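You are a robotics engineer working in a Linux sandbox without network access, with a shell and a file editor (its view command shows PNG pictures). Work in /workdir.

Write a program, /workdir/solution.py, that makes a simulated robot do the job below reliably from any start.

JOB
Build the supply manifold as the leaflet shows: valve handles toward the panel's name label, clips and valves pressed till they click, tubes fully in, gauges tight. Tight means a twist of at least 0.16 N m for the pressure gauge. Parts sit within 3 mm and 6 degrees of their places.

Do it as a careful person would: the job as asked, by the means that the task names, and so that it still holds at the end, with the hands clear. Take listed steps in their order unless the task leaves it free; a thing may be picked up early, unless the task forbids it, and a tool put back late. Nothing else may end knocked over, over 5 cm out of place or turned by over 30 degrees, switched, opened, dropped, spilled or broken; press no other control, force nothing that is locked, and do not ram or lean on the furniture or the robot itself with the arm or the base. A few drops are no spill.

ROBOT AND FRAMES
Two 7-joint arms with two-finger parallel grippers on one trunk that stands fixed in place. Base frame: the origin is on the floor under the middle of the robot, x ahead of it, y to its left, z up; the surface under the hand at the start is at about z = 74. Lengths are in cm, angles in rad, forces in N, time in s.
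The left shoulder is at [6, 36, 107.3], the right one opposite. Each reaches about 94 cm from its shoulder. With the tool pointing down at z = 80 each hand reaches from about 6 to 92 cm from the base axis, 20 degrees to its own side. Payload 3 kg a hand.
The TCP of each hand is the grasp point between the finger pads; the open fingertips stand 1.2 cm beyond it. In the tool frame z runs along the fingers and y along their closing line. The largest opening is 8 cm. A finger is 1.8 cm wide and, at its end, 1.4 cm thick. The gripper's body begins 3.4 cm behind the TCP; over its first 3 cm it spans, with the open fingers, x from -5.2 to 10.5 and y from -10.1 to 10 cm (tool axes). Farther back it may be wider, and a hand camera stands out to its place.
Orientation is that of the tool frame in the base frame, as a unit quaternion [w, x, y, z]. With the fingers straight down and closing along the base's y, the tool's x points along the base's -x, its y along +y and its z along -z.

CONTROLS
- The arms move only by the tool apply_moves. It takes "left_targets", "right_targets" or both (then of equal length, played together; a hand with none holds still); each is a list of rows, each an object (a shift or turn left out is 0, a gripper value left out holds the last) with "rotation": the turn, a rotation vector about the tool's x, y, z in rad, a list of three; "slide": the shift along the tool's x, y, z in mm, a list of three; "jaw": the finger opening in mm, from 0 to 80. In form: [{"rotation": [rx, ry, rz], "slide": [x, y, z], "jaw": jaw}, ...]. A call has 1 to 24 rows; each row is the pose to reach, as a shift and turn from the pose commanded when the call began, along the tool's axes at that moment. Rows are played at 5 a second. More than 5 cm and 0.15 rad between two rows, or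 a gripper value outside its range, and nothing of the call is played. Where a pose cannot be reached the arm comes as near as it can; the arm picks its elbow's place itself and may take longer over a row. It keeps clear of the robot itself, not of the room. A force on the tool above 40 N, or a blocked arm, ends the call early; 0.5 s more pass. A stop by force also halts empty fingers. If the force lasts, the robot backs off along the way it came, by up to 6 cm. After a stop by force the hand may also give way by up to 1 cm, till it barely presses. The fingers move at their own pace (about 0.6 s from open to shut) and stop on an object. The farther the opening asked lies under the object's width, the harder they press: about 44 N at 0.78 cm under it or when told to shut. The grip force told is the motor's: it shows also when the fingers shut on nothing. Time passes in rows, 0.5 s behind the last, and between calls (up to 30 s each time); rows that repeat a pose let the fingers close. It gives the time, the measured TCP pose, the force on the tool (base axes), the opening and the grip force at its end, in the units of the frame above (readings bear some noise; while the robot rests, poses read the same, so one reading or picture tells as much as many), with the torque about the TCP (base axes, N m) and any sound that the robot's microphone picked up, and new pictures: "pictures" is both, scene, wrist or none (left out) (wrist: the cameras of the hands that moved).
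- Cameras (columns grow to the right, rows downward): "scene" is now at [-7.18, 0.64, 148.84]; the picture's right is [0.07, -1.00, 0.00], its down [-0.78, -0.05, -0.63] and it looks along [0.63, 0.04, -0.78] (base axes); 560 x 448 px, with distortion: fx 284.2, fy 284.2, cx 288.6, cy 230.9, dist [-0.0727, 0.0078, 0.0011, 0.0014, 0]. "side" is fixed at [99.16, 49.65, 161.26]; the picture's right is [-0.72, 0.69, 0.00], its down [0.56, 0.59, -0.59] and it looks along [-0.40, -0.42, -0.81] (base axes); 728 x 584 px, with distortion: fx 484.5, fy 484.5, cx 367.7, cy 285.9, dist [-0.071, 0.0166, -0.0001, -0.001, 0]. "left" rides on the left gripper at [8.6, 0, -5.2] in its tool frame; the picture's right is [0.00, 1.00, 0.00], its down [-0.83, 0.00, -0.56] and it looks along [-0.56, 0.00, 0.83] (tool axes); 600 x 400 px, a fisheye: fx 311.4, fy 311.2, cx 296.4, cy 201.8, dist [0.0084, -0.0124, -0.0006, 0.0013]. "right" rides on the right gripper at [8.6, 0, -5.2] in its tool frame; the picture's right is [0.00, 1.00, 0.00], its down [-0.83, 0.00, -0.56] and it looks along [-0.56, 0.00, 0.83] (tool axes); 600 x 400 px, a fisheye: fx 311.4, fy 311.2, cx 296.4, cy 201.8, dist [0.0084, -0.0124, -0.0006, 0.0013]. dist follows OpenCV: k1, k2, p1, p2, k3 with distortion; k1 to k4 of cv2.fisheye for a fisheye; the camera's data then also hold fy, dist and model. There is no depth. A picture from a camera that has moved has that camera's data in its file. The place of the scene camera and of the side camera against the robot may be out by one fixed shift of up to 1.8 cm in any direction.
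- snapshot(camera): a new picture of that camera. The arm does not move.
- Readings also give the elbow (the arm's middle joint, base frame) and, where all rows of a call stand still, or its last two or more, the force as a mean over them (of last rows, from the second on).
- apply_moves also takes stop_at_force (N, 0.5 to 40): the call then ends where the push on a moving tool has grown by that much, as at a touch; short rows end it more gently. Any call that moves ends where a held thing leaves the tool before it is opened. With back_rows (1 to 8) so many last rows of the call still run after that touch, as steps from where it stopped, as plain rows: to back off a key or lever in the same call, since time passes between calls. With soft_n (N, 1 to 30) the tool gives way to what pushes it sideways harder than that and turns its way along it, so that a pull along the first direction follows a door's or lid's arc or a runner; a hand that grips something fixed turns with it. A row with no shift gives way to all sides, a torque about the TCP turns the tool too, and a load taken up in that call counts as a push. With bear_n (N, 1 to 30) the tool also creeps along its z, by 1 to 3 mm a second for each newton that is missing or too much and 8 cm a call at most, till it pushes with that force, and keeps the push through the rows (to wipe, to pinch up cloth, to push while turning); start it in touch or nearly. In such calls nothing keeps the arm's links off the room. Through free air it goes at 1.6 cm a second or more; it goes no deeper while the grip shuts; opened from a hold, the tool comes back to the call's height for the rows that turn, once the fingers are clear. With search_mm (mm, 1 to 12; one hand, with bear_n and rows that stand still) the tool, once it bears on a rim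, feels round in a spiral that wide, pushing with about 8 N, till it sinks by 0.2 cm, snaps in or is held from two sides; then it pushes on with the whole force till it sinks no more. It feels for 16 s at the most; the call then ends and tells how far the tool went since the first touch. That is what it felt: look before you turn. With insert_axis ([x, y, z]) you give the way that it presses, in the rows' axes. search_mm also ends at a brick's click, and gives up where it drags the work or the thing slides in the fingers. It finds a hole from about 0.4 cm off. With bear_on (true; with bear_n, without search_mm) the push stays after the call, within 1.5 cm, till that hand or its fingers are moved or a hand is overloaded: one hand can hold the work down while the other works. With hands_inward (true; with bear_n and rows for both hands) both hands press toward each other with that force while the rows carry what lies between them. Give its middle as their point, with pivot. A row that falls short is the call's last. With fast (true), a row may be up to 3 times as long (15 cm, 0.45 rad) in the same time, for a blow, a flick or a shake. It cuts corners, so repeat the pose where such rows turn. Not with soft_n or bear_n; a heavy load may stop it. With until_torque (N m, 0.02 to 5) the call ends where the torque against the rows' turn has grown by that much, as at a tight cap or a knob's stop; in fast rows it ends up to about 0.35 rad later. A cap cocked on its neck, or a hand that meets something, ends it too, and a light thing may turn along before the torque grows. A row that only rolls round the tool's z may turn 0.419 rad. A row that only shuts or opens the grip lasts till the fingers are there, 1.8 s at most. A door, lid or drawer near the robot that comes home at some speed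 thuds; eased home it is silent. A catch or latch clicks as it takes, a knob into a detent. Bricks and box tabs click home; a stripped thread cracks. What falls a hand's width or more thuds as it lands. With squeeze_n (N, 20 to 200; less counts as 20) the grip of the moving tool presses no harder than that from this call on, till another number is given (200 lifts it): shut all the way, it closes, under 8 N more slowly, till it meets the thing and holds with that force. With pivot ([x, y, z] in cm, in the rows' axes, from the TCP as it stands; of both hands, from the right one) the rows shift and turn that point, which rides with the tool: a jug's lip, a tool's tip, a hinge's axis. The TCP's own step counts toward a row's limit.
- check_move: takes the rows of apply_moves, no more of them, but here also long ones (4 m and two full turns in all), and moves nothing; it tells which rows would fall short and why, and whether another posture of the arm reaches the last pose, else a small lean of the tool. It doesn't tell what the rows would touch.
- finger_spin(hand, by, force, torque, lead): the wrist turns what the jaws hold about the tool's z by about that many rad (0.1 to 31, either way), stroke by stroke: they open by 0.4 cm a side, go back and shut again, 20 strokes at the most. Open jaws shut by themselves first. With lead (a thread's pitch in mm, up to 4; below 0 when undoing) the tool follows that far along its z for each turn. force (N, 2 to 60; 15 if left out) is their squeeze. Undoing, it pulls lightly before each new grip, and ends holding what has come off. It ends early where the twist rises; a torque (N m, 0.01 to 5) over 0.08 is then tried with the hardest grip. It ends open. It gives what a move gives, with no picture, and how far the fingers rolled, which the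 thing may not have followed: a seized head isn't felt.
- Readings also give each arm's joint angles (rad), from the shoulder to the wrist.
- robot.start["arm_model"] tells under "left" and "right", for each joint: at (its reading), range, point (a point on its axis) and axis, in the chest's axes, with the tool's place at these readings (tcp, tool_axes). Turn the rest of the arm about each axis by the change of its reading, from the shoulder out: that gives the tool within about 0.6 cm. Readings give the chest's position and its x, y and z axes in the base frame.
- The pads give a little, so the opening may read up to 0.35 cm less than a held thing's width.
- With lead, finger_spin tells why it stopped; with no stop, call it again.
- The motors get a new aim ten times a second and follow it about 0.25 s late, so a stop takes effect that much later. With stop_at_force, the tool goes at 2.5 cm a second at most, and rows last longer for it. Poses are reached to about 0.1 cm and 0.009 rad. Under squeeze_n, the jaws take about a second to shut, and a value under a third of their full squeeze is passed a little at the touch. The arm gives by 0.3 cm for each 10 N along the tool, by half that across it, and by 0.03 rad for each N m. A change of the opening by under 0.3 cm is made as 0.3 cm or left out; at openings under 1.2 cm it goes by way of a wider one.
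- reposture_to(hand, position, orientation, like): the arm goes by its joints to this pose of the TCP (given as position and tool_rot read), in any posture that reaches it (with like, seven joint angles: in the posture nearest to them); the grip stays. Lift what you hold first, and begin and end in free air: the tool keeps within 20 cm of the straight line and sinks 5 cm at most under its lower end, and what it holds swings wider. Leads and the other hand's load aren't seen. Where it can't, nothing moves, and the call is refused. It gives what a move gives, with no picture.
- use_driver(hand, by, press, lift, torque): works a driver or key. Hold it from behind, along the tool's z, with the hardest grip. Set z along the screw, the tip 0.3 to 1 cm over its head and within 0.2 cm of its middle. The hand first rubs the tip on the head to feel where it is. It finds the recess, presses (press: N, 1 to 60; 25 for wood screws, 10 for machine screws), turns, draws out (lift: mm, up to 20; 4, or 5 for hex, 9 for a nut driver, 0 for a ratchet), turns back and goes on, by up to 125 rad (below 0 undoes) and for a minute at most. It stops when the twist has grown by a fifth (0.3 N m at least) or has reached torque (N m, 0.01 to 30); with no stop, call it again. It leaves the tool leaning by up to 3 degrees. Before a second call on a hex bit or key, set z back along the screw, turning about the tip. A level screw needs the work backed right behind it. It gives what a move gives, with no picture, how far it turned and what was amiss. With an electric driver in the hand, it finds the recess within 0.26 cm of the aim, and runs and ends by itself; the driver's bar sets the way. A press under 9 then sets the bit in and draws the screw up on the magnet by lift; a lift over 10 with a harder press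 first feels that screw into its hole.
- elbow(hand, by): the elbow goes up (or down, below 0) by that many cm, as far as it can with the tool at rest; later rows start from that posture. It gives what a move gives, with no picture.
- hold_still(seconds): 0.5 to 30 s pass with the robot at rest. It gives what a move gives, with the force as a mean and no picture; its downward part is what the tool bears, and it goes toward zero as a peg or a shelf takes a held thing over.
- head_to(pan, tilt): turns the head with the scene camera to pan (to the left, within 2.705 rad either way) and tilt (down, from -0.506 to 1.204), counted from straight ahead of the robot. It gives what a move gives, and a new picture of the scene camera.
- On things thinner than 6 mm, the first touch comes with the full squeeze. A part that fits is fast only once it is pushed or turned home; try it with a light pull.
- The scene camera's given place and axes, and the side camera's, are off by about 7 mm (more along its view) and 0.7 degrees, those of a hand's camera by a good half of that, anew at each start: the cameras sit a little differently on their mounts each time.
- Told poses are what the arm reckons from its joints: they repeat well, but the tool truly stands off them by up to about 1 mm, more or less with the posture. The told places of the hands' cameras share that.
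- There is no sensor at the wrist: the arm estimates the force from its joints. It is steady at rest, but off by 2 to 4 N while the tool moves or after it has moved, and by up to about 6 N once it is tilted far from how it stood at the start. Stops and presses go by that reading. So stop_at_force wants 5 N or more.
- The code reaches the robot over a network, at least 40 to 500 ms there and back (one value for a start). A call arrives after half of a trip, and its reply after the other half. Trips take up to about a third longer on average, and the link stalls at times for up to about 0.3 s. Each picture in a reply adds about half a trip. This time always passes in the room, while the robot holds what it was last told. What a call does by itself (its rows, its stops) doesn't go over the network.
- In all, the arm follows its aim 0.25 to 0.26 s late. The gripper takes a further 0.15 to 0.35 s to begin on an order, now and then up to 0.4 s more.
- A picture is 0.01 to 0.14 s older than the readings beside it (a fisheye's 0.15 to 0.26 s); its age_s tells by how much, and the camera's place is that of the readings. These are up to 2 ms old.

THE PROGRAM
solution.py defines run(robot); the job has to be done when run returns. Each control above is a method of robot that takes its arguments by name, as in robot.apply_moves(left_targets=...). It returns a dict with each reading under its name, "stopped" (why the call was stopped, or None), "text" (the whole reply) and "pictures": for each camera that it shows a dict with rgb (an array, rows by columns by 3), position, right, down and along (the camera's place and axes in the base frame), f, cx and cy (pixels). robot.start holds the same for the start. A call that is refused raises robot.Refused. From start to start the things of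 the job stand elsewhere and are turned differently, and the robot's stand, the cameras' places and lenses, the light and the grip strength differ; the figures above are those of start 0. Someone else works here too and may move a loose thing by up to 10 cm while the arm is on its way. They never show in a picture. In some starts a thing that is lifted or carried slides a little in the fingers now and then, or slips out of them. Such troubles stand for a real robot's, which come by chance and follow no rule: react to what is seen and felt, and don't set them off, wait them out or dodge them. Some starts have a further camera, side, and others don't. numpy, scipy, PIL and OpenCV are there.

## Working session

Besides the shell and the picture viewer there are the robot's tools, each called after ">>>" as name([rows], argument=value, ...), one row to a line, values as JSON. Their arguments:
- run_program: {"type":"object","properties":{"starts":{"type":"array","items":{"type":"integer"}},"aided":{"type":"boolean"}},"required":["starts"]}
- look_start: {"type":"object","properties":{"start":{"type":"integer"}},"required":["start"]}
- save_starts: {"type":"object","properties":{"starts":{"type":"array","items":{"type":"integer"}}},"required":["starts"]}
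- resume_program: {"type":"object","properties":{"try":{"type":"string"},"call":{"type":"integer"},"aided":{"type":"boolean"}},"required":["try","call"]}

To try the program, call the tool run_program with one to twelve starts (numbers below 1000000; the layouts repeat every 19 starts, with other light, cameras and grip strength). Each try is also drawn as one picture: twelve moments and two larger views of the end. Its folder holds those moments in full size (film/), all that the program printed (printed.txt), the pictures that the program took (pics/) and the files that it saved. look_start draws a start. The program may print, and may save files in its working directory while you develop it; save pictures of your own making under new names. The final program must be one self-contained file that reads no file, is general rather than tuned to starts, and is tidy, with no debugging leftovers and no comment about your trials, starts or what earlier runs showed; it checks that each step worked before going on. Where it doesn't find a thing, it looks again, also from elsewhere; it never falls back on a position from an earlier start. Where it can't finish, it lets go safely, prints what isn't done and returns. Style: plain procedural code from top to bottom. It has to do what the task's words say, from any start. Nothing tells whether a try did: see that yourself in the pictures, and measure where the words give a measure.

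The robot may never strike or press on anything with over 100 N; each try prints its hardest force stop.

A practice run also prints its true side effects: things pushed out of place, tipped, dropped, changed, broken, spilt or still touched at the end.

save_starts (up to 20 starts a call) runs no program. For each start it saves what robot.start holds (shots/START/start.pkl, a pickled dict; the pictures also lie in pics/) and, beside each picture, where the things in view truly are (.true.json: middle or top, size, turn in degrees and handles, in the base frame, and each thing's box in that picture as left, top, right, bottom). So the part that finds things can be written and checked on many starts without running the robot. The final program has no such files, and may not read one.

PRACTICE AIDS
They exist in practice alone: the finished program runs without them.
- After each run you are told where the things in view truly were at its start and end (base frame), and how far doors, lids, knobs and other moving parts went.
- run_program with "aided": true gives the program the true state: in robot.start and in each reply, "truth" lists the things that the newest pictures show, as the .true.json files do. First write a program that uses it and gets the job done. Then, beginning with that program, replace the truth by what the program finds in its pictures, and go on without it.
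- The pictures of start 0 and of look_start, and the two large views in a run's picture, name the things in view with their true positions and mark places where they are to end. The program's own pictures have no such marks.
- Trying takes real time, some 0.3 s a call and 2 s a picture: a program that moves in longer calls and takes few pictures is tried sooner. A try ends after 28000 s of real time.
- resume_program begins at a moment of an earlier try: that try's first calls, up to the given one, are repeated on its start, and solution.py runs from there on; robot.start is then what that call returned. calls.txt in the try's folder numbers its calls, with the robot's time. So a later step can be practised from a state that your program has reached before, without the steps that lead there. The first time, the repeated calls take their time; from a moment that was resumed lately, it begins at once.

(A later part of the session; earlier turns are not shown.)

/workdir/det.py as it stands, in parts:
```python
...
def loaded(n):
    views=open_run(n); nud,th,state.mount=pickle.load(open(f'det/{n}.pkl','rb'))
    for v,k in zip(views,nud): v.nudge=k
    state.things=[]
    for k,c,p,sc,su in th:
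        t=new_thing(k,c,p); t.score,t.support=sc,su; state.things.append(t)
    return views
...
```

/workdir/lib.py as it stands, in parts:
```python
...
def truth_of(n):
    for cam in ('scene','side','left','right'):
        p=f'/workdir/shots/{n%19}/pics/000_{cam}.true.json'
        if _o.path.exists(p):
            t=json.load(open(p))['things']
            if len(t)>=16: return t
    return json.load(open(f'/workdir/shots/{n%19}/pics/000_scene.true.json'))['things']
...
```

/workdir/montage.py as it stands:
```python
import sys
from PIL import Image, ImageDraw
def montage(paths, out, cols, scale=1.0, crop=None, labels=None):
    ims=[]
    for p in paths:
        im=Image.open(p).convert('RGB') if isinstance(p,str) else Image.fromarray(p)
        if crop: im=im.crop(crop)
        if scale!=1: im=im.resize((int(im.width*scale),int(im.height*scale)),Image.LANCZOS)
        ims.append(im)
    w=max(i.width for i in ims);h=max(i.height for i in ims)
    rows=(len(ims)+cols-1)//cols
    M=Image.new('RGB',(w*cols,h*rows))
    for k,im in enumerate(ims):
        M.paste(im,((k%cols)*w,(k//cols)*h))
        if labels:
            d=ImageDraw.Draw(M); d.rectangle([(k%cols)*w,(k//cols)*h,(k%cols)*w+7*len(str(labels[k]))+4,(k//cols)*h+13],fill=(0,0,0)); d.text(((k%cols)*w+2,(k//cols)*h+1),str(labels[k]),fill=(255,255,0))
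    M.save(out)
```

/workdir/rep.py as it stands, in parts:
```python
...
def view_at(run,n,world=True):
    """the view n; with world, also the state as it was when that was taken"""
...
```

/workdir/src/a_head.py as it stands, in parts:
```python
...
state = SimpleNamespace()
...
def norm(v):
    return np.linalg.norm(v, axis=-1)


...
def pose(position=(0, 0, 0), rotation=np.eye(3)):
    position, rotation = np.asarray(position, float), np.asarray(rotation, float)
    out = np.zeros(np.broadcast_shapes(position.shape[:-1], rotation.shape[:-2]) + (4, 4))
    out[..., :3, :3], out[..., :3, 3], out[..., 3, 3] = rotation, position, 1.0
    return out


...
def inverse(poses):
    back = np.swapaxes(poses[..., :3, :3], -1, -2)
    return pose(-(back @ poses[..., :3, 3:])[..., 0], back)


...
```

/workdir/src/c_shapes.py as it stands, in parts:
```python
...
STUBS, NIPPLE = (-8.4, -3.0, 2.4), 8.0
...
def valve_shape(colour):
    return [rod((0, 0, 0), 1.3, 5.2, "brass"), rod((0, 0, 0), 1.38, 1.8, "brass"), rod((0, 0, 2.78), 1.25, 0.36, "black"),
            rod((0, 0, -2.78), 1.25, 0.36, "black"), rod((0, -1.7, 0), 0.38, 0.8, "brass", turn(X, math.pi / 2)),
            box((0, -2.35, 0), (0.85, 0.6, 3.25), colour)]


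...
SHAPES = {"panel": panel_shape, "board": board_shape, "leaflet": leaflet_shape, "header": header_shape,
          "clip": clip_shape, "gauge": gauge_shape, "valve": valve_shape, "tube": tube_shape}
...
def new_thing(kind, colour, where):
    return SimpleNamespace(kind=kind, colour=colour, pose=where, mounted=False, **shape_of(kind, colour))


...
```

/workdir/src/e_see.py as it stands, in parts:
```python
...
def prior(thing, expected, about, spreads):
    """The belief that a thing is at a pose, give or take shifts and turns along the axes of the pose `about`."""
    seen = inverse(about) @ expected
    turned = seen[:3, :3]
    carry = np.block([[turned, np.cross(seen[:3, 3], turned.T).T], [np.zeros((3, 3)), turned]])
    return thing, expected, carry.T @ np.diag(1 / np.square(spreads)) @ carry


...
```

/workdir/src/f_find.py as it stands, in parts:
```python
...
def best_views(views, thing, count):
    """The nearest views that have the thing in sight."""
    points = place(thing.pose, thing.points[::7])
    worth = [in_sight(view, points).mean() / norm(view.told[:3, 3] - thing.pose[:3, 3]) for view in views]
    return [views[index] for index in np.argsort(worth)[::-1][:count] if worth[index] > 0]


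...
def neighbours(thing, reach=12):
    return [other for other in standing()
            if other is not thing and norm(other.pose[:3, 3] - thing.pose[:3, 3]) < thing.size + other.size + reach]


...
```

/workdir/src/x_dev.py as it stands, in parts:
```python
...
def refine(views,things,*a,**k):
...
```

View /workdir/v/a.png

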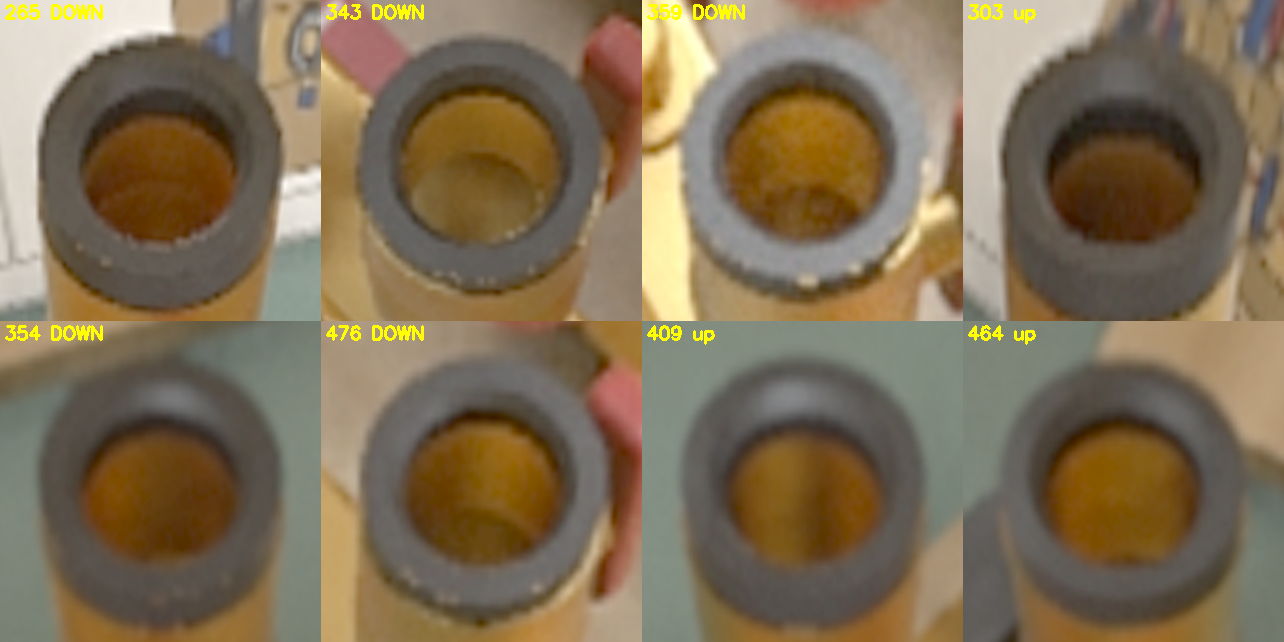

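```bash
cd /workdir && export OMP_NUM_THREADS=1 OPENBLAS_NUM_THREADS=1; cat > t18.py <<'EOF'
from rep import *
import lib
# mounted valves seen in all later views: fit handle, collars and body separately
lab={'016_start16':{2.4:'DOWN',-3.0:'up',-8.4:'DOWN'},'016_start11':{2.4:'DOWN',-3.0:'up',-8.4:'up'}}
full=valve_shape('red')
pieces={'body':[0],'top':[2],'bottom':[3],'handle':[5],'stem':[4]}
for k,ix in pieces.items(): SHAPES['v'+k]=(lambda c,ix=ix:[full[i] for i in ix])
for run,ns in (('016_start16',[253,255,265,291,293,303,330,332,343]),('016_start11',[342,344,354,396,398,400,409,452,454,464])):
  for n in ns:
    v=view_at(run,n); held=[h.thing for h in state.holds.values()]
    t=held[0] if held else min([t for t in state.things if t.kind=='valve' and t.mounted],key=lambda t:norm((t.pose[:3,3]-v.told[:3,3]+v.told[:3,2]*-14)))
    refine([v],[t],neighbours(t),(10,7,5,4,3),[prior(t,t.pose,t.pose,[0.1,0.1,0.2,0.02,0.02,0.05])])
    u=(inverse(state.panel.pose)@t.pose)[0,3]; l=lab[run][min(STUBS,key=lambda s:abs(s-u))]
    ps=[new_thing('v'+k,None,t.pose) for k in pieces]; v.loads=[]
    refine([v],ps,neighbours(t),(6,4,4,3),[prior(p,p.pose,p.pose,[0.005,0.005,0.2,0.001,0.001,0.001]) for p in ps])
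    print(run[-2:],n,l,{k:round((inverse(t.pose)@p.pose)[2,3],2) for k,p in zip(pieces,ps)})
EOF
python3 t18.py; python3 crop.py 016_start16 3 1.0 0 0 600 400 243 244 280 281 318 319
```

```text
16 253 DOWN {'body': 0.05, 'top': -0.0, 'bottom': -0.02, 'handle': 0.16, 'stem': 0.0}
16 255 DOWN {'body': 0.06, 'top': -0.01, 'bottom': -0.02, 'handle': 0.17, 'stem': 0.0}
16 265 DOWN {'body': 0.02, 'top': 0.02, 'bottom': -0.02, 'handle': 0.17, 'stem': 0.0}
16 291 up {'body': 0.03, 'top': 0.0, 'bottom': -0.03, 'handle': -0.01, 'stem': 0.0}
16 293 up {'body': 0.02, 'top': 0.0, 'bottom': -0.03, 'handle': -0.0, 'stem': 0.0}
16 303 up {'body': 0.04, 'top': 0.01, 'bottom': -0.05, 'handle': 0.03, 'stem': 0.0}
16 330 DOWN {'body': 0.07, 'top': 0.0, 'bottom': -0.11, 'handle': 0.0, 'stem': 0.0}
16 332 DOWN {'body': 0.06, 'top': 0.01, 'bottom': -0.14, 'handle': 0.0, 'stem': 0.0}
16 343 DOWN {'body': 0.0, 'top': 0.02, 'bottom': 0.0, 'handle': 0.01, 'stem': -0.0}
11 342 DOWN {'body': 0.03, 'top': 0.0, 'bottom': -0.05, 'handle': 0.09, 'stem': 0.0}
11 344 DOWN {'body': 0.0, 'top': -0.0, 'bottom': -0.12, 'handle': 0.09, 'stem': 0.0}
11 354 DOWN {'body': 0.01, 'top': 0.03, 'bottom': -0.2, 'handle': 0.13, 'stem': 0.0}
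11 396 up {'body': 0.03, 'top': 0.0, 'bottom': -0.05, 'handle': -0.04, 'stem': -0.2}
11 398 up {'body': 0.01, 'top': -0.0, 'bottom': -0.06, 'handle': -0.02, 'stem': 0.0}
11 400 up {'body': 0.02, 'top': -0.0, 'bottom': -0.06, 'handle': -0.02, 'stem': 0.11}
11 409 up {'body': 0.08, 'top': 0.01, 'bottom': -0.04, 'handle': -0.05, 'stem': 0.0}
11 452 up {'body': 0.03, 'top': 0.0, 'bottom': -0.04, 'handle': -0.0, 'stem': 0.08}
11 454 up {'body': 0.03, 'top': 0.0, 'bottom': -0.05, 'handle': -0.02, 'stem': -0.11}
11 464 up {'body': 0.04, 'top': 0.01, 'bottom': -0.14, 'handle': -0.02, 'stem': 0.0}
```

View /workdir/v/a.png

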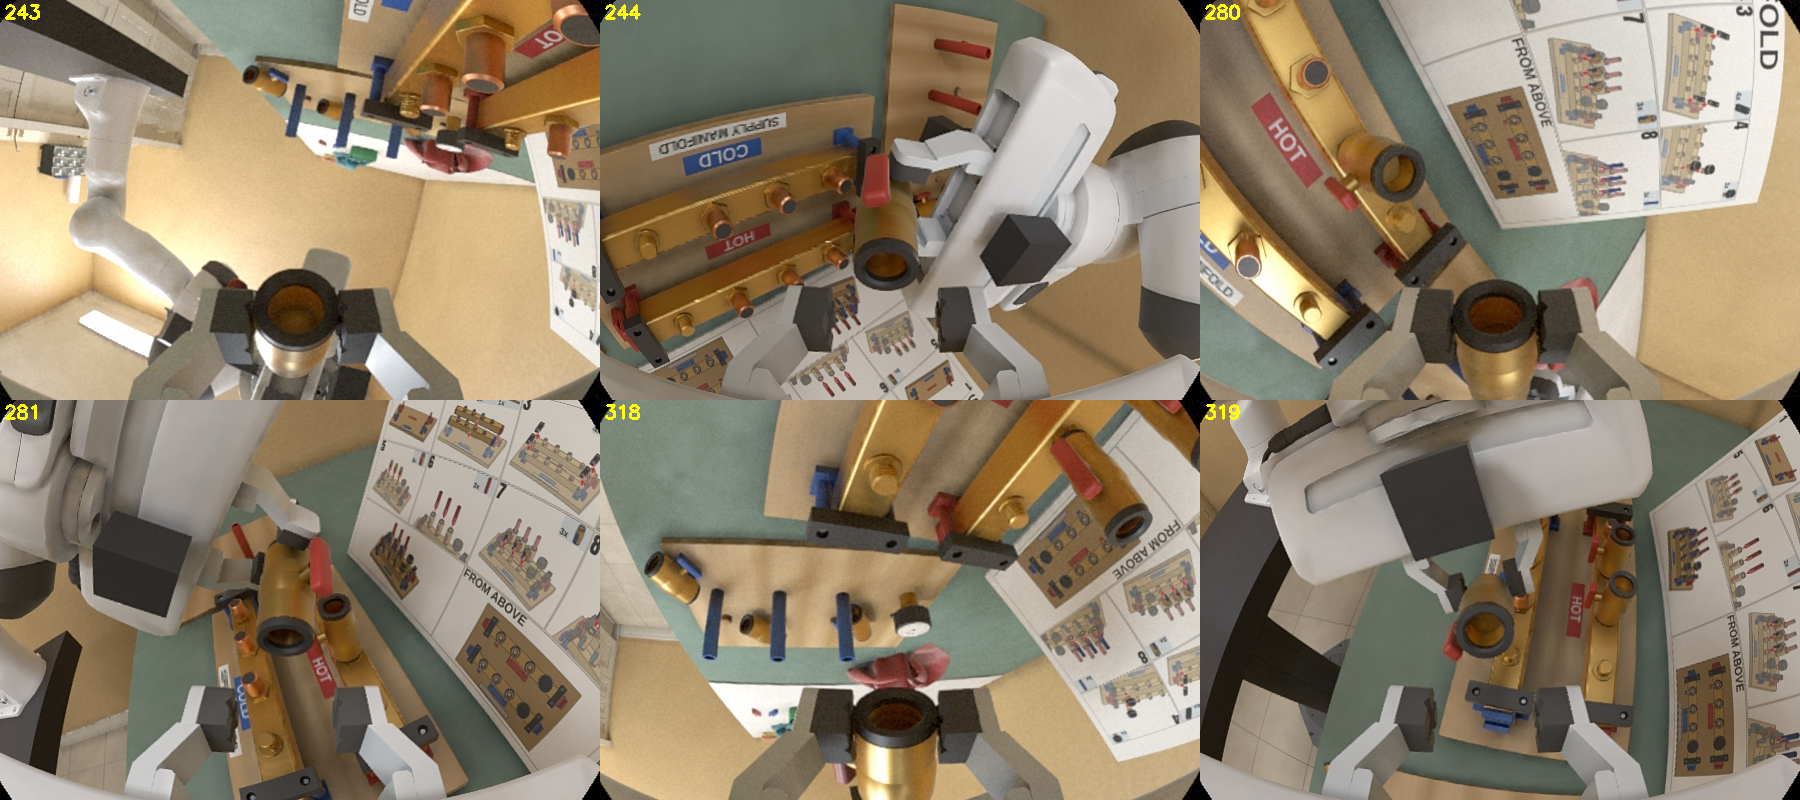

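```bash
cd /workdir
sed -n '/checkpoint 1[67]/,/checkpoint 22/p' runs/016_start11/log.txt | sed 's/M=\[[^]]*\]//; s/the commanded pose.*//; s/stops so far[^/]*//' | cut -c1-250 | head -90
```

```text
== checkpoint 171
plan_step: 0.4s cost 2.6 clip at [ 57.92 -22.97  75.48] r[ -0.   -0.  -86.6] right w5.80 grasp [0.45 0.   0.85] r[180.   0.   0.] lean 0 way None mounting True goal [44.17  0.45 80.29] r[  0.   -0.  -14.1]
  #172 273.8 apply r 11r [283.   55.  -43.4] 0.29 j67.0  -> p=[57.96, -23.43, 90.42] F=[-0.5, 0.1, 0.7]  o=6.7 g=0.0 | 
  #173 look right pic 174
astray: t0.80/62 t0.76/58 t0.77/48 t0.00/0 g0.64/75 v0.27/2 v0.77/9 v0.81/20 v0.57/32 c0.96/41 c0.00/0 | [ 0.    0.11 -0.01] r[0.  0.  0.1]
  #174 275.7 apply r 4r [ -1.3  -0.7 101. ] 0.01 j67.0  -> p=[58.02, -23.27, 80.2] F=[-0.4, -0.6, 0.7]  o=6.7 g=0.0 | 
  #175 look right pic 176
astray: t0.82/79 t0.68/69 t0.24/20 g0.75/85 v0.62/23 c0.96/68 | [ 0.03 -0.03 -0.  ] r[-0. -0. -0.] GONE [('tube', array([ 46.3, -30.3,  78.6]))]
!! pick: a tube is no longer where it was
!! advance: a tube is no longer where it was
  #176 279.3 apply r 13r [  -0.4   71.3 -114.9] 1.2 j-1  -> p=[50.85, -23.69, 91.7] F=[-0.3, -0.8, 1.6]  o=6.7 g=0.1 | 
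  #177 282.6 apply r 13r [ 82.1  27.5 -40.5] 1.43 j-1  -> p=[42.3, -24.21, 95.97] F=[0.4, -0.8, 1.9]  o=6.7 g=0.0 | 
  #178 look right pic 179
  #179 285.3 apply r 9r [-32.9 -61.5  -1.7] 0.99 j-1  -> p=[38.97, -30.3, 95.94] F=[0.3, -0.2, 2.6]  o=6.7 g=0.1 | 
  #180 look right pic 181
  #181 288.2 apply r 10r [-33.5 -62.   -2.1] 1.0 j-1  -> p=[42.29, -36.46, 96.02] F=[-1.6, -1.5, -0.5]  o=6.7 g=0.0 | 
  #182 look right pic 183
  #183 291.0 apply r 9r [-33.4 -62.2  -1.1] 1.0 j-1  -> p=[49.35, -37.03, 96.0] F=[-1.2, -1.7, 1.7]  o=6.7 g=0.0 | 
  #184 look right pic 185
  #185 294.0 apply r 10r [-34.2 -61.6  -1.3] 1.0 j-1  -> p=[53.54, -31.38, 95.95] F=[-1.0, -2.1, 0.2]  o=6.7 g=0.2 | 
  #186 look right pic 187
  #187 297.9 apply r 14r [-28.   -1.5 -28.4] 1.58 j-1  -> p=[50.7, -30.8, 98.72] F=[-1.5, -2.0, 0.3]  o=6.7 g=0.0 | 
  #188 301.1 apply r 13r [ -0.2  32.6 -17.5] 1.45 j-1  -> p=[47.91, -30.37, 101.1] F=[-0.5, -0.5, -1.2]  o=6.7 g=0.0 | 
  #189 look right pic 190
fit_panel: sup 0.82/807 moved [ 0.05  0.03 -0.  ] r[-0.   0.1  0. ]
astray: t0.32/1 t0.87/164 t0.87/208 t0.00/0 t0.21/1 g0.83/142 g0.81/8 v0.42/10 v0.78/287 v0.56/47 v0.66/386 v0.65/387 c0.95/154 c0.68/6 | [ 0.02 -0.   -0.01] r[0.1 0.1 0. ] [0.01 0.04 0.01] r[ 0.1 -0.   0. ] [0.01 0.04 0.03] r[-0.   0.1 -0. ] [ 0.   
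astray: t0.91/214 | [-0.01 -0.    0.04] r[-0.1  0.2  0. ]
search: lacking {}
== checkpoint 189
plan_step: 0.3s cost 2.6 clip at [ 57.94 -22.9   75.48] r[ -0.   -0.1 -86.5] right w5.80 grasp [ 0.45 -0.    0.85] r[-180.    0.    0.] lean 0 way None mounting True goal [44.25  0.47 80.32] r[  0.    0.1 -14.1]
  #190 306.5 apply r 15r [-140.2   69.7   46.4] 1.68 j67.0  -> p=[57.98, -23.38, 90.27] F=[-1.8, -1.1, 0.9]  o=6.7 g=0.1 | 
  #191 look right pic 192
astray: t0.76/62 t0.75/59 t0.00/0 g0.63/76 v0.25/2 v0.77/10 v0.83/19 v0.61/31 c0.95/41 c0.00/0 t0.76/49 | [-0.02  0.02 -0.01] r[ 0.1  0.  -0.1]
  #192 308.4 apply r 4r [-0.6 -0.3 99.5] 0.01 j67.0  -> p=[58.0, -23.3, 80.33] F=[1.1, -1.3, -0.3]  o=6.7 g=0.0 | 
  #193 look right pic 194
astray: t0.65/79 t0.68/70 g0.78/83 v0.72/26 c0.93/67 t0.41/22 | [ 0. -0. -0.] r[-0.1 -0.  -0. ]
  #194 311.4 apply r 10r [ 0.2  0.5 40.2] 0.0 j-1 {'stop_at_force': 9} -> p=[57.92, -23.34, 76.36] F=[-1.8, -1.9, 1.0]  o=6.7 g=0.0 | 
  #195 313.4 apply r 5r [0. 0. 0.] 0.0 j0.0  -> p=[57.92, -23.34, 76.36] F=[-1.74, -1.98, 0.98]  o=5.75 g=37.9 | 
  #196 315.0 apply r 5r [0. 0. 0.] 0.0 j0.0  -> p=[57.92, -23.34, 76.36] F=[-1.73, -2.01, 1.03]  o=5.75 g=37.8 | 
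  #197 317.3 apply r 8r [  0.1  -0.3 -40. ] 0.0 j-1  -> p=[57.89, -23.36, 80.35] F=[0.5, -0.9, -1.5]  o=5.75 g=37.9 | 
  #198 look right pic 199
fit_held: clip sup 0.91 moved in tool [-0.04  0.   -0.01] r[-0.7  1.2 -0.4] now [ 57.85 -22.89  79.5 ] r[ -1.2  -0.9 -86.2]
pick: DONE
  #199 321.4 apply l 15r [ -81.  -125.7 -115.2] 1.71 j-1  -> p=[40.97, 23.09, 97.76] F=[-0.8, 1.3, -0.5]  o=6.77 g=0.1 | 
  #200 325.1 apply l 15r [167.7 -70.8 -80.9] 1.71 j-1  -> p=[36.02, 37.99, 109.98] F=[-1.0, 1.1, 0.0]  o=6.77 g=0.0 | 
  #201 328.8 apply r 15r [-244.1  117.3  -50.5] 1.26 j-1  -> p=[44.69, 0.33, 85.29] F=[0.9, -1.1, 0.6]  o=5.75 g=38.3 | 
  #202 look right pic 203
fit_panel: sup 0.86/125 moved [-0.08 -0.11 -0.  ] r[-0. -0.  0.]
fit_held: clip sup 0.41 moved in tool [ 2.29 -0.04 -1.79] r[ 0.3 -0.9  0.7] now [46.47 -0.11 86.2 ] r[  0.3   1.  -15. ]
  #203 332.0 apply r 8r [-22.5   2.   43.7] 0.02 j-1  -> p=[42.5, 0.78, 81.16] F=[1.8, -2.9, 6.5]  o=5.75 g=37.7 | 
  #204 333.0 apply r 2r [-1.2  0.3  1.9] 0.0 j-1  -> p=[42.48, 0.79, 81.16] F=[2.0, -3.7, 9.3]  o=5.75 g=37.4 | 
  #205 look right pic 206
fit_panel: sup 0.89/100 moved [ 0.04  0.01 -0.01] r[ 0.  -0.   0.1]
fit_held: clip sup 0.56 moved in tool [ 0.04 -0.02 -0.02] r[ 0.1  0.3 -0.6] now [44.29  0.43 82.13] r[  0.1  -0.4 -13.2]
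  #206 334.4 apply r 2r [-1.   0.8  2.3] 0.01 j-1  -> p=[42.48, 0.8, 81.16] F=[3.2, -3.2, 11.4]  o=5.75 g=38.1 | 
  #207 335.4 apply r 2r [-0.9  0.9  2.3] 0.01 j-1  -> p=[42.46, 0.8, 81.16] F=[2.9, -1.7, 18.7]  o=5.75 g=38.2 | 
  #208 look right pic 209
fit_panel: sup 0.90/96 moved [-0.   -0.    0.01] r[ 0.  0. -0.]
fit_held: clip sup 0.53 moved in tool [ 0.   -0.01 -0.01] r[ 0.1  0.2 -0. ] now [44.27  0.41 82.14] r[  0.1  -0.3 -14.2]
  #209 337.7 apply r 2r [-0.8  0.9  2.3] 0.01 j-1  -> p=[42.39, 0.8, 81.18] F=[4.4, -2.3, 23.8]  o=5.75 g=38.1 | 
  #210 338.8 apply r 2r [-0.1  0.7  2.5] 0.0 j-1  -> p=[42.37, 0.81, 81.18] F=[3.5, -2.4, 28.0]  o=5.75 g=37.8 | 
  #211 look right pic 212
fit_panel: sup 0.87/95 moved [-0.01 -0.01 -0.01] r[-0. -0. -0.]
fit_held: clip sup 0.51 moved in tool [0.   0.   0.05] r[-0.1 -0.2 -0.1] now [44.19  0.43 82.1 ] r[  0.2   0.2 -13.9]
  #212 340.8 apply r 2r [-0.   0.7  2.1] 0.01 j-1  -> p=[42.3, 0.81, 81.13] F=[0.8, 1.0, 32.2]  o=5.75 g=37.9 | 
  #213 look right pic 214
fit_panel: sup 0.90/95 moved [0.   0.01 0.  ] r[ 0. -0.  0.]
fit_held: clip sup 0.53 moved in tool [0.01 0.   0.  ] r[-0.1  0.7 -0.6] now [44.12  0.45 82.08] r[  0.1  -0.8 -13.2]
  #214 343.0 apply r 2r [0.6 0.5 1.5] 0.02 j-1  -> p=[42.26, 0.84, 81.04] F=[1.1, -2.3, 34.8]  o=5.75 g=37.8 | 
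line_up: DONE
  #215 344.1 apply r 6r [ 0.4  0.1 16.7] 0.0 j-1 {'stop_at_force': 8} -> p=[42.31, 0.82, 80.88] F=[0.5, -1.0, 1.2]  o=5.78 g=37.5 | / stopped in row 3 (right hand): the force on the tool passed its limit at 43 N (the readings are from after the stop)
  #216 354.1 apply r 15r [0. 0. 0.] 0.0 j-1 {'bear_n': 10, 'insert_axis': [0.02, 0.01, 1.0], 'search_mm': 4} -> p=[41.73, 0.54, 79.04] F=[-1.66, -1.36, 8.59]  o=5.78 g=38.0 | the right tool went since the first touch: [-0.56, -0.25, -1.58] / / stoppe
  #217 357.7 apply r 15r [0. 0. 0.] 0.0 j-1 {'bear_n': 30, 'insert_axis': [0.03, 0.01, 1.0]} -> p=[41.79, 0.55, 79.05] F=[-7.85, -9.18, 28.12]  o=5.78 g=37.9 | 
  #218 358.8 apply r 2r [-0.8  1.9  1.2] 0.0 j-1  -> p=[41.8, 0.55, 79.05] F=[-5.6, -7.7, 35.7]  o=5.78 g=37.4 | 
  #219 359.8 apply r 2r [-0.7  1.1 -0.3] 0.0 j-1  -> p=[41.81, 0.55, 79.05] F=[-1.7, -8.5, 30.7]  o=5.78 g=37.9 | 
  #220 360.8 apply r 2r [-0.1  1.   1.2] 0.0 j-1  -> p=[41.81, 0.55, 79.05] F=[-0.6, -3.2, 33.6]  o=5.78 g=38.0 | 
  #221 look right pic 222
fit_held: clip sup 0.62 moved in tool [ 0.63 -0.02  0.86] r[ 0.6 23.5  0.2] now [43.69  0.05 79.77] r[ -2.6 -23.7 -16.8]
  #222 363.6 apply r 5r [0. 0. 0.] 0.0 j67.0  -> p=[41.79, 0.54, 79.03] F=[-1.05, -3.23, 0.72]  o=6.66 g=0.0 | 
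  #223 365.6 apply r 7r [  0.   0. -50.] 0.0 j-1  -> p=[41.6, 0.12, 82.63] F=[0.3, -1.3, 0.7]  o=6.66 g=0.1 | 
  #224 366.6 apply r 2r [  1.3  -3.7 -14. ] 0.01 j-1  -> p=[41.81, 0.42, 84.05] F=[-2.5, -0.8, 1.1]  o=6.66 g=0.0 | 
  #225 look right pic 226
fit_panel: sup 0.88/76 moved [ 0.02 -0.01  0.01] r[-0.  0. -0.]
mount: DONE clip off seat [-0.6  -0.61 -0.03] r[  0.1 -23.8  -1.1] in panel [-12.8   -4.41   6.2 ] r[  0.1 -23.8  -1.1]
== checkpoint 225
```

```bash
cd /workdir && python3 crop.py 016_start11 3 1.0 0 0 600 400 o0176_all 199 o0203_clip o0206_clip o0214_clip o0222_clip 226 o0226_clip 240; sed -n '/checkpoint 25/,/checkpoint 32/p' runs/016_start11/log.txt | sed 's/M=\[[^]]*\]//; s/the commanded pose.*//; s/stops so far[^/]*//' | cut -c1-230 | head -64
```

```text
== checkpoint 253
plan_step: 1.6s cost 6.1 valve at [55.77 34.77 76.31] r[ 80.   58.1 -74.7] left w4.03 grasp [-0.68 -0.64 -0.18] r[ 0. 75.  0.] lean 16 way ('[0.  0.  2.6] r[-155.9   90.     0. ]', 1.9) mounting True goal [60.72  5.2  83.24] r[  0
  #254 417.4 apply l 12r [ 373.5 -224.8  -45.1] 0.29 j49.0  -> p=[55.0, 36.22, 90.72] F=[-1.4, -0.3, 1.4]  o=4.9 g=0.0 | 
  #255 look left pic 256
astray: t0.93/42 t0.71/5 t0.93/43 t0.97/36 g0.83/67 v0.35/27 v0.76/94 v0.74/54 v0.56/10 v0.36/13 t0.84/12 | [0.04 0.02 0.05] r[3.6 4.4 0.1]
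  #256 419.2 apply l 4r [24.7 -4.9 94.7] 0.1 j49.0  -> p=[55.45, 35.95, 80.86] F=[-0.3, 1.5, -0.1]  o=4.9 g=0.0 | 
  #257 look left pic 258
astray: t0.94/36 t0.00/0 t0.92/15 t0.86/7 g0.78/46 v0.27/21 v0.67/125 v0.51/54 v0.00/0 t0.00/0 | [ 0.03 -0.04 -0.05] r[-0.7 -0.6 -0.1]
  #258 422.1 apply l 9r [-0.4 -0.5 39.9] 0.02 j-1 {'stop_at_force': 9} -> p=[55.26, 35.02, 77.06] F=[-0.6, 1.4, -0.5]  o=4.9 g=0.0 | 
  #259 424.1 apply l 5r [0. 0. 0.] 0.0 j0.0  -> p=[55.22, 35.01, 77.05] F=[-0.77, 1.41, 0.01]  o=4.05 g=37.7 | 
  #260 425.8 apply l 5r [0. 0. 0.] 0.0 j0.0  -> p=[55.22, 35.01, 77.05] F=[-1.11, 1.56, 0.06]  o=4.05 g=37.9 | 
  #261 427.3 apply l 8r [ -9.4   0.7 -38.9] 0.0 j-1  -> p=[55.21, 35.06, 80.08] F=[-0.6, 0.5, -0.4]  o=3.03 g=0.1 | / stopped in row 6 (left hand): the held thing left the tool; 
!! pick: the left hand did not get to its aim (stopped in row 6 (left hand): the held thing left the tool; 
!! advance: the left hand did not get to its aim (stopped in row 6 (left hand): the held thing left the tool; 
  #262 429.0 apply l 5r [0. 0. 0.] 0.0 j0.0  -> p=[55.21, 35.06, 80.04] F=[-0.42, 0.34, -0.58]  o=0.0 g=29.8 | 
  #263 432.5 apply l 14r [ -60.8   -6.6 -106.9] 1.34 j-1  -> p=[53.52, 31.97, 91.84] F=[-0.3, 0.6, 0.5]  o=0.0 g=29.6 | 
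  #264 435.8 apply l 13r [ -0.4 -42.7 -36.3] 1.46 j-1  -> p=[51.84, 28.53, 96.0] F=[0.2, 1.8, 0.2]  o=0.0 g=29.0 | 
  #265 look left pic 266
  #266 438.6 apply l 9r [-34.   62.1  -1.1] 1.0 j-1  -> p=[48.49, 34.76, 95.98] F=[1.1, -0.4, 1.1]  o=0.0 g=29.3 | 
  #267 look left pic 268
  #268 441.3 apply l 9r [-33.3  61.8  -1.3] 1.0 j-1  -> p=[51.84, 40.92, 95.9] F=[-0.3, 0.1, 1.1]  o=0.0 g=29.2 | 
  #269 look left pic 270
  #270 444.3 apply l 10r [-33.6  61.8  -2.3] 1.0 j-1  -> p=[58.87, 41.4, 95.97] F=[-0.8, 1.7, -0.4]  o=0.0 g=29.3 | 
  #271 look left pic 272
  #272 447.2 apply l 10r [-33.6  61.5  -1.2] 1.0 j-1  -> p=[63.11, 35.8, 96.03] F=[-1.7, 0.4, 1.4]  o=0.0 g=29.5 | 
  #273 look left pic 274
  #274 451.0 apply l 14r [-28.6   1.3 -27.8] 1.58 j-1  -> p=[60.09, 35.28, 98.73] F=[0.7, 0.9, -0.1]  o=0.0 g=29.4 | 
  #275 454.2 apply l 13r [ -1.  -31.3 -17.7] 1.46 j-1  -> p=[57.58, 34.82, 101.1] F=[-0.3, 0.3, 0.2]  o=0.0 g=29.4 | 
  #276 look left pic 277
fit_panel: sup 0.74/526 moved [-0.13  0.02 -0.03] r[ 0. -0. -0.]
astray: t0.85/187 t0.86/183 t0.83/181 g0.56/1 g0.79/204 v0.74/202 v0.76/241 v0.55/6 t0.21/1 | [-0.01 -0.04 -0.02] r[-0.  0. -0.] [0. 0. 0.] r[0. 0. 0.] [0. 0. 0.] r[0. 0. 0.] [ 0.02 -0.04 -0.01] r[-0.   0.1 -0. ] [-0.01 -0.03  0. 
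astray: v0.70/388 | [ 0.    0.   -0.01] r[-0.1 -0.1  0. ]
search: lacking {}
== checkpoint 276
plan_step: 1.1s cost 6.2 valve at [55.71 34.89 76.26] r[ 82.2  56.7 -74.9] left w4.03 grasp [-0.68 -0.64 -0.18] r[ 0. 75.  0.] lean 16 way ('[0.  0.  2.6] r[-155.9   90.     0. ]', 1.9) mounting True goal [60.6   5.25 83.2 ] r[  0
  #277 461.4 apply l 18r [-26.5  15.1 104. ] 1.97 j49.0  -> p=[54.81, 36.31, 90.75] F=[-0.7, 2.4, -0.7]  o=4.9 g=0.0 | 
  #278 look left pic 279
astray: t0.92/42 t0.76/4 t0.93/43 t0.97/36 g0.81/67 v0.35/25 v0.77/55 v0.63/6 v0.34/14 t0.85/12 v0.73/93 | [0.05 0.03 0.08] r[2.8 3.2 0.2]
  #279 463.3 apply l 4r [24.4 -6.3 95.5] 0.07 j49.0  -> p=[55.33, 36.11, 80.79] F=[-1.2, 2.0, -1.3]  o=4.9 g=0.1 | 
  #280 look left pic 281
astray: t0.92/36 t0.00/0 t0.91/17 t0.85/7 g0.82/49 v0.41/23 v0.54/55 v0.00/0 v0.00/0 t0.00/0 v0.67/128 | [ 0.03 -0.03 -0.09] r[-1.2 -1.7 -0.4]
  #281 466.3 apply l 10r [-0.1 -1.3 40.1] 0.03 j-1 {'stop_at_force': 9} -> p=[55.16, 35.18, 76.97] F=[-0.3, 0.6, 0.2]  o=4.9 g=0.1 | 
  #282 468.4 apply l 5r [0. 0. 0.] 0.0 j0.0  -> p=[55.15, 35.19, 76.97] F=[-0.26, 0.48, 0.19]  o=4.05 g=38.2 | 
  #283 470.0 apply l 5r [0. 0. 0.] 0.0 j0.0  -> p=[55.15, 35.19, 76.97] F=[-0.24, 0.43, 0.13]  o=4.05 g=38.0 | 
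  #284 472.3 apply l 8r [ -9.3   3.1 -38.8] 0.0 j-1  -> p=[55.13, 35.2, 80.9] F=[-0.1, 1.0, -0.9]  o=4.05 g=37.7 | 
  #285 look left pic 286
fit_held: valve sup 0.68 moved in tool [0.02 0.1  0.07] r[ 0.  -1.3  0.4] now [55.85 34.82 80.21] r[ 81.8  58.  -76.7]
pick: DONE
handover left [58.16 -3.53 92.18] r[ 21.9  87.3 -86.2] take [0.  0.  2.6] r[-155.9   90.     0. ] 2.598755026585673 1.87966
  #286 475.1 apply l 17r [-381.4  132.1  -24.8] 0.96 j-1  -> p=[55.91, 24.28, 89.52] F=[-0.4, 0.8, 0.6]  o=0.0 g=26.0 | / stopped in row 7 (left hand): the held thing left the tool; 
!! travel: the left hand did not get to its aim (stopped in row 7 (left hand): the held thing left the tool; 
!! hand_over: the left hand did not get to its aim (stopped in row 7 (left hand): the held thing left the tool; 
!! advance: the left hand did not get to its aim (stopped in row 7 (left hand): the held thing left the tool; 
  #287 476.7 apply l 5r [0. 0. 0.] 0.0 j0.0  -> p=[55.9, 24.25, 89.55] F=[-0.72, 0.29, 0.39]  o=0.0 g=25.8 | 
  #288 479.8 apply l 12r [-42.5 -17.5 -16.4] 1.31 j-1  -> p=[54.24, 21.01, 92.74] F=[-1.0, 0.3, -0.7]  o=0.0 g=25.5 | 
  #289 482.9 apply l 12r [  6.6 -42.1 -23.5] 1.31 j-1  -> p=[52.65, 17.71, 96.0] F=[-0.9, 0.5, -1.4]  o=0.0 g=25.4 | 
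  #290 look left pic 291
  #291 485.8 apply l 10r [-34.1  62.2  -1. ] 1.0 j-1  -> p=[49.21, 23.97, 95.99] F=[-0.5, 1.1, -0.7]  o=0.0 g=26.0 | 
  #292 look left pic 293
  #293 488.6 apply l 9r [-33.8  61.5  -1.9] 1.0 j-1  -> p=[52.63, 30.17, 95.88] F=[-0.5, 1.4, -0.1]  o=0.0 g=26.4 | 
  #294 look left pic 295
  #295 491.5 apply l 10r [-34.2  61.3  -2.4] 1.0 j-1  -> p=[59.72, 30.54, 96.07] F=[-1.3, 0.9, -1.2]  o=0.0 g=26.0 | 
  #296 look left pic 297
  #297 494.3 apply l 9r [-33.3  60.8  -0.6] 1.0 j-1  -> p=[63.85, 24.93, 95.95] F=[-0.7, 0.9, -1.3]  o=0.0 g=25.4 | 
```

View /workdir/v/a.png

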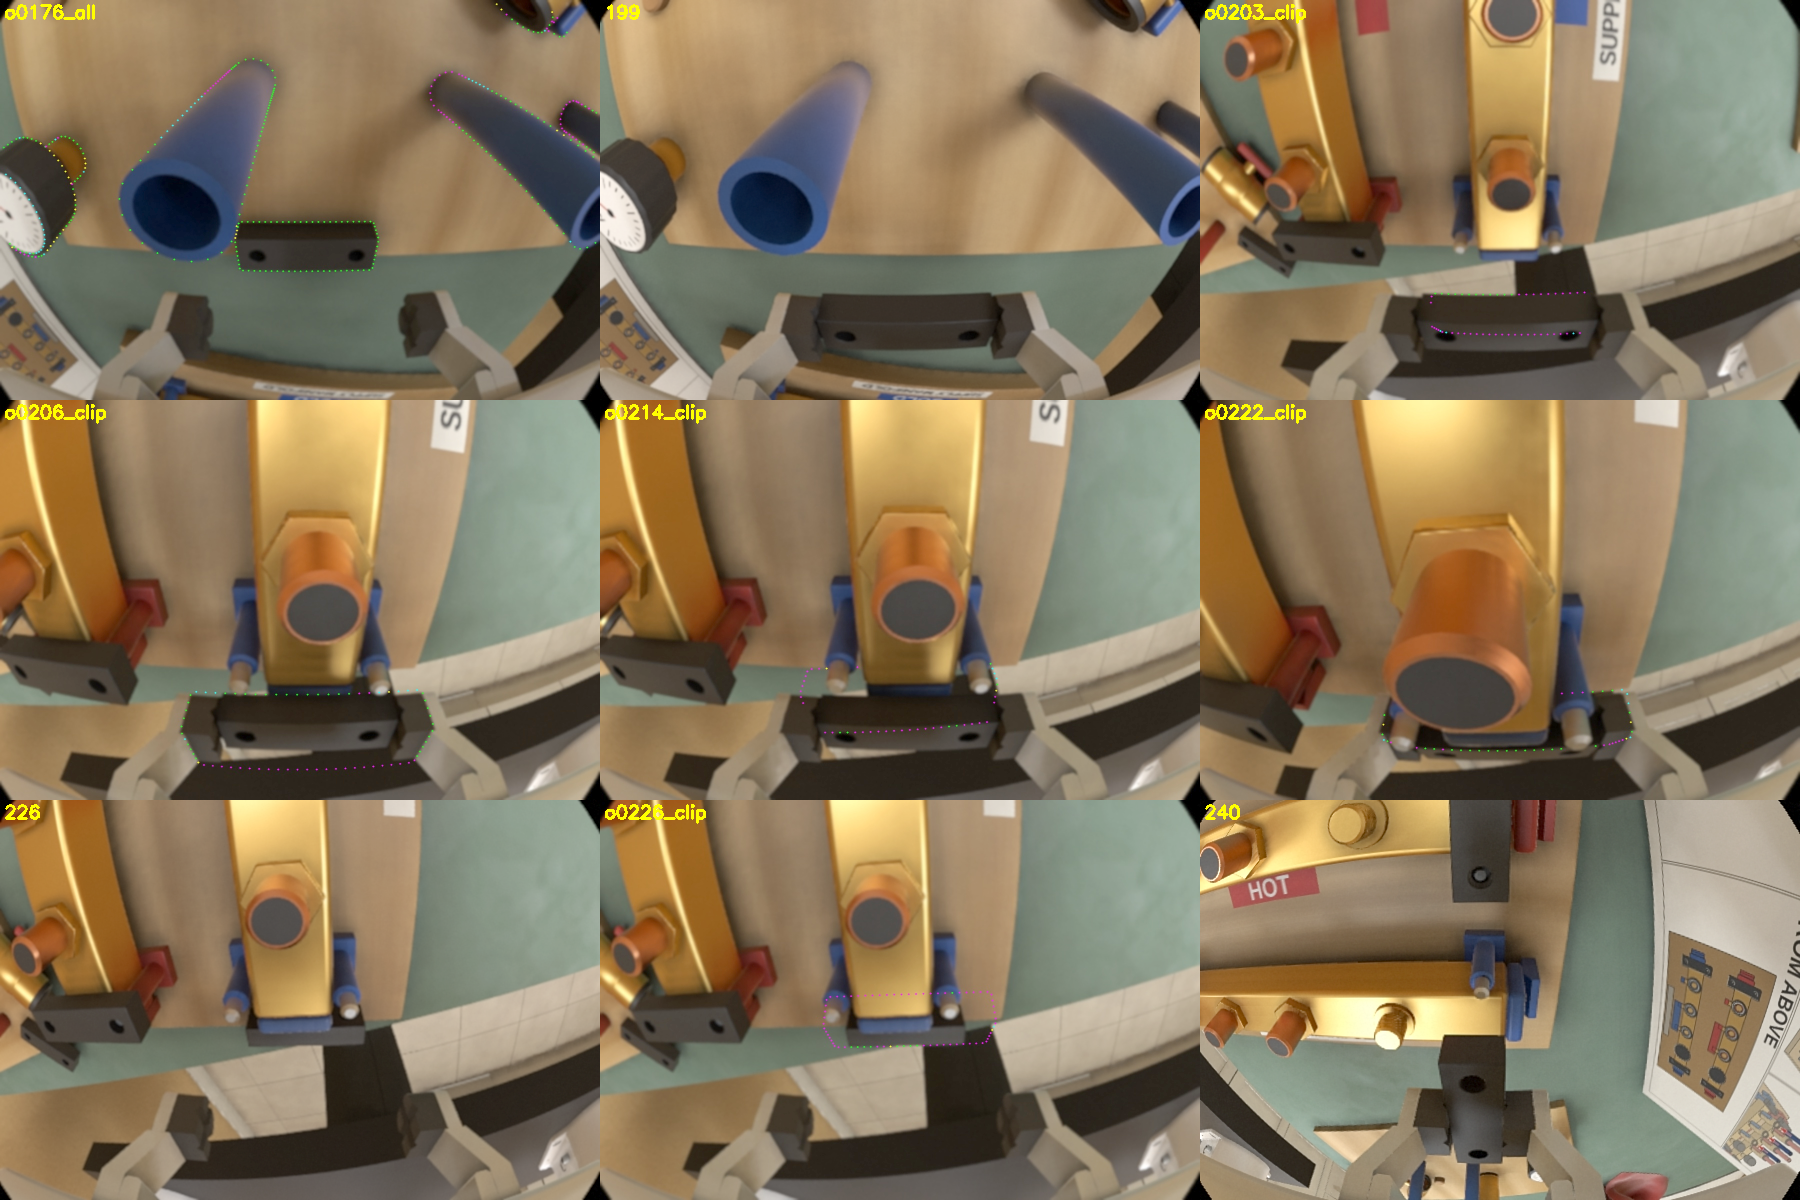

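```bash
cd /workdir && export OMP_NUM_THREADS=1 OPENBLAS_NUM_THREADS=1; cat > t19.py <<'EOF'
from det import *
full=valve_shape('red')
SHAPES['vbody']=lambda c:valve_shape(c)[:-1]; SHAPES['vhandle']=lambda c:valve_shape(c)[-1:]
def offset(views,t):
    ps=[new_thing(k,t.colour,t.pose) for k in ('vbody','vhandle')]
    nud=[v.nudge for v in views]
    refine(views,ps,neighbours(t),(3,3,2,2),[prior(p,p.pose,p.pose,[0.005,0.005,0.2,0.001,0.001,0.001]) for p in ps])
    for v,k in zip(views,nud): v.nudge=k
    return (inverse(ps[0].pose)@ps[1].pose)[2,3]
if __name__=='__main__':
  for n in map(int,sys.argv[1:]):
    views=loaded(n); state.holds={}; out=[]
    for tr in truth_of(n):
        if 'valve' not in tr['name']: continue
        t=min([t for t in state.things if t.kind=='valve'],key=lambda t:norm(t.pose[:3,3]-tr['centre']))
        yaw=math.atan2(t.pose[1,0],t.pose[0,0]); s=math.cos(yaw-math.radians(tr['yaw']))
        out.append(f"{np.sign(s)*offset(best_views(views,t,12),t):+.2f}({abs(s):.1f},{tr['tilt']})")
    print(n,' '.join(out),flush=True)
EOF
(python3 t19.py 0 1 2 3 4 5 6 7 8 9 > a.txt 2>&1 & python3 t19.py 10 11 12 13 14 15 16 17 18 >b.txt 2>&1; wait); cat a.txt b.txt;  sed -n '/checkpoint 30/,/checkpoint 35/p' runs/016_start11/log.txt | grep -v '^  #' | cut -c1-250 | grep -e plan_step -e '!!' -e GONE
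```

```text
0 -0.04(1.0,90) +0.05(0.3,90) -0.03(1.0,90) -0.03(1.0,90)
1 +0.06(0.4,90) -0.03(1.0,90) -0.04(1.0,90) -0.02(1.0,90)
2 -0.01(1.0,90) -0.04(1.0,90) -0.05(1.0,90) -0.05(1.0,90)
3 +0.05(1.0,90) +0.03(1.0,0) +0.03(1.0,0) -0.03(1.0,90)
4 -0.05(1.0,78) -0.04(1.0,90) -0.03(1.0,90) -0.06(1.0,103)
5 -0.01(1.0,89) -0.04(1.0,90) -0.04(1.0,90) -0.03(1.0,78)
6 +0.00(1.0,90) -0.12(1.0,79) -0.04(1.0,90) -0.05(1.0,90)
7 +0.07(1.0,90) -0.07(1.0,90) +0.03(0.7,90) -0.07(1.0,90)
8 -0.07(1.0,90) +0.04(1.0,0) -0.01(1.0,0) +0.04(1.0,90)
9 -0.05(1.0,90) +0.02(1.0,0) -0.05(1.0,90) -0.04(1.0,102)
10 -0.04(1.0,90) -0.07(1.0,90) -0.03(1.0,90) -0.04(1.0,90)
11 -0.06(1.0,90) -0.02(1.0,90) -0.06(1.0,90) +0.06(0.5,90)
12 -0.03(1.0,90) -0.08(1.0,93) -0.03(1.0,90) -0.07(1.0,82)
13 -0.08(1.0,80) -0.06(1.0,90) -0.05(0.9,90) -0.04(1.0,0)
14 -0.05(1.0,90) +0.02(1.0,0) -0.05(1.0,90) -0.02(1.0,90)
15 -0.04(1.0,90) -0.05(1.0,90) +0.03(1.0,90) +0.06(1.0,90)
16 -0.05(1.0,90) -0.06(1.0,90) -0.02(1.0,90) -0.04(1.0,90)
17 +0.02(0.8,90) -0.04(0.9,90) -0.06(1.0,90) -0.03(0.4,90)
18 -0.03(1.0,90) -0.03(1.0,90) -0.03(1.0,0) +0.01(1.0,90)
plan_step: 1.0s cost 6.7 valve at [70.2  25.99 76.24] r[ 47.6  77.7 -16.4] left w2.60 grasp [-0.68  0.18 -2.8 ] r[ 11.8  89.4 -11.8] lean 6 way ('[-0.   0.  -0.7] r[  -0.   -0. -120.]', 1.9) mounting True goal [60.59  5.24 83.24] r[  0.   -0.  -14.1]
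astray: t0.08/11 t0.67/71 g0.44/127 v0.69/120 v0.55/114 | [0.02 0.01 0.02] r[-0.2 -0.1 -0.3] GONE [('tube', array([53.6, 27. , 78.6]))]
!! pick: a tube is no longer where it was
!! advance: a tube is no longer where it was
plan_step: 1.0s cost 6.7 valve at [70.22 25.98 76.22] r[ 47.5  77.9 -16.5] left w2.60 grasp [-0.68  0.18 -2.8 ] r[ 11.8  89.4 -11.8] lean 6 way ('[-0.   0.  -0.7] r[  -0.   -0. -120.]', 1.9) mounting True goal [60.59  5.23 83.23] r[  0.   -0.  -14.1]
```

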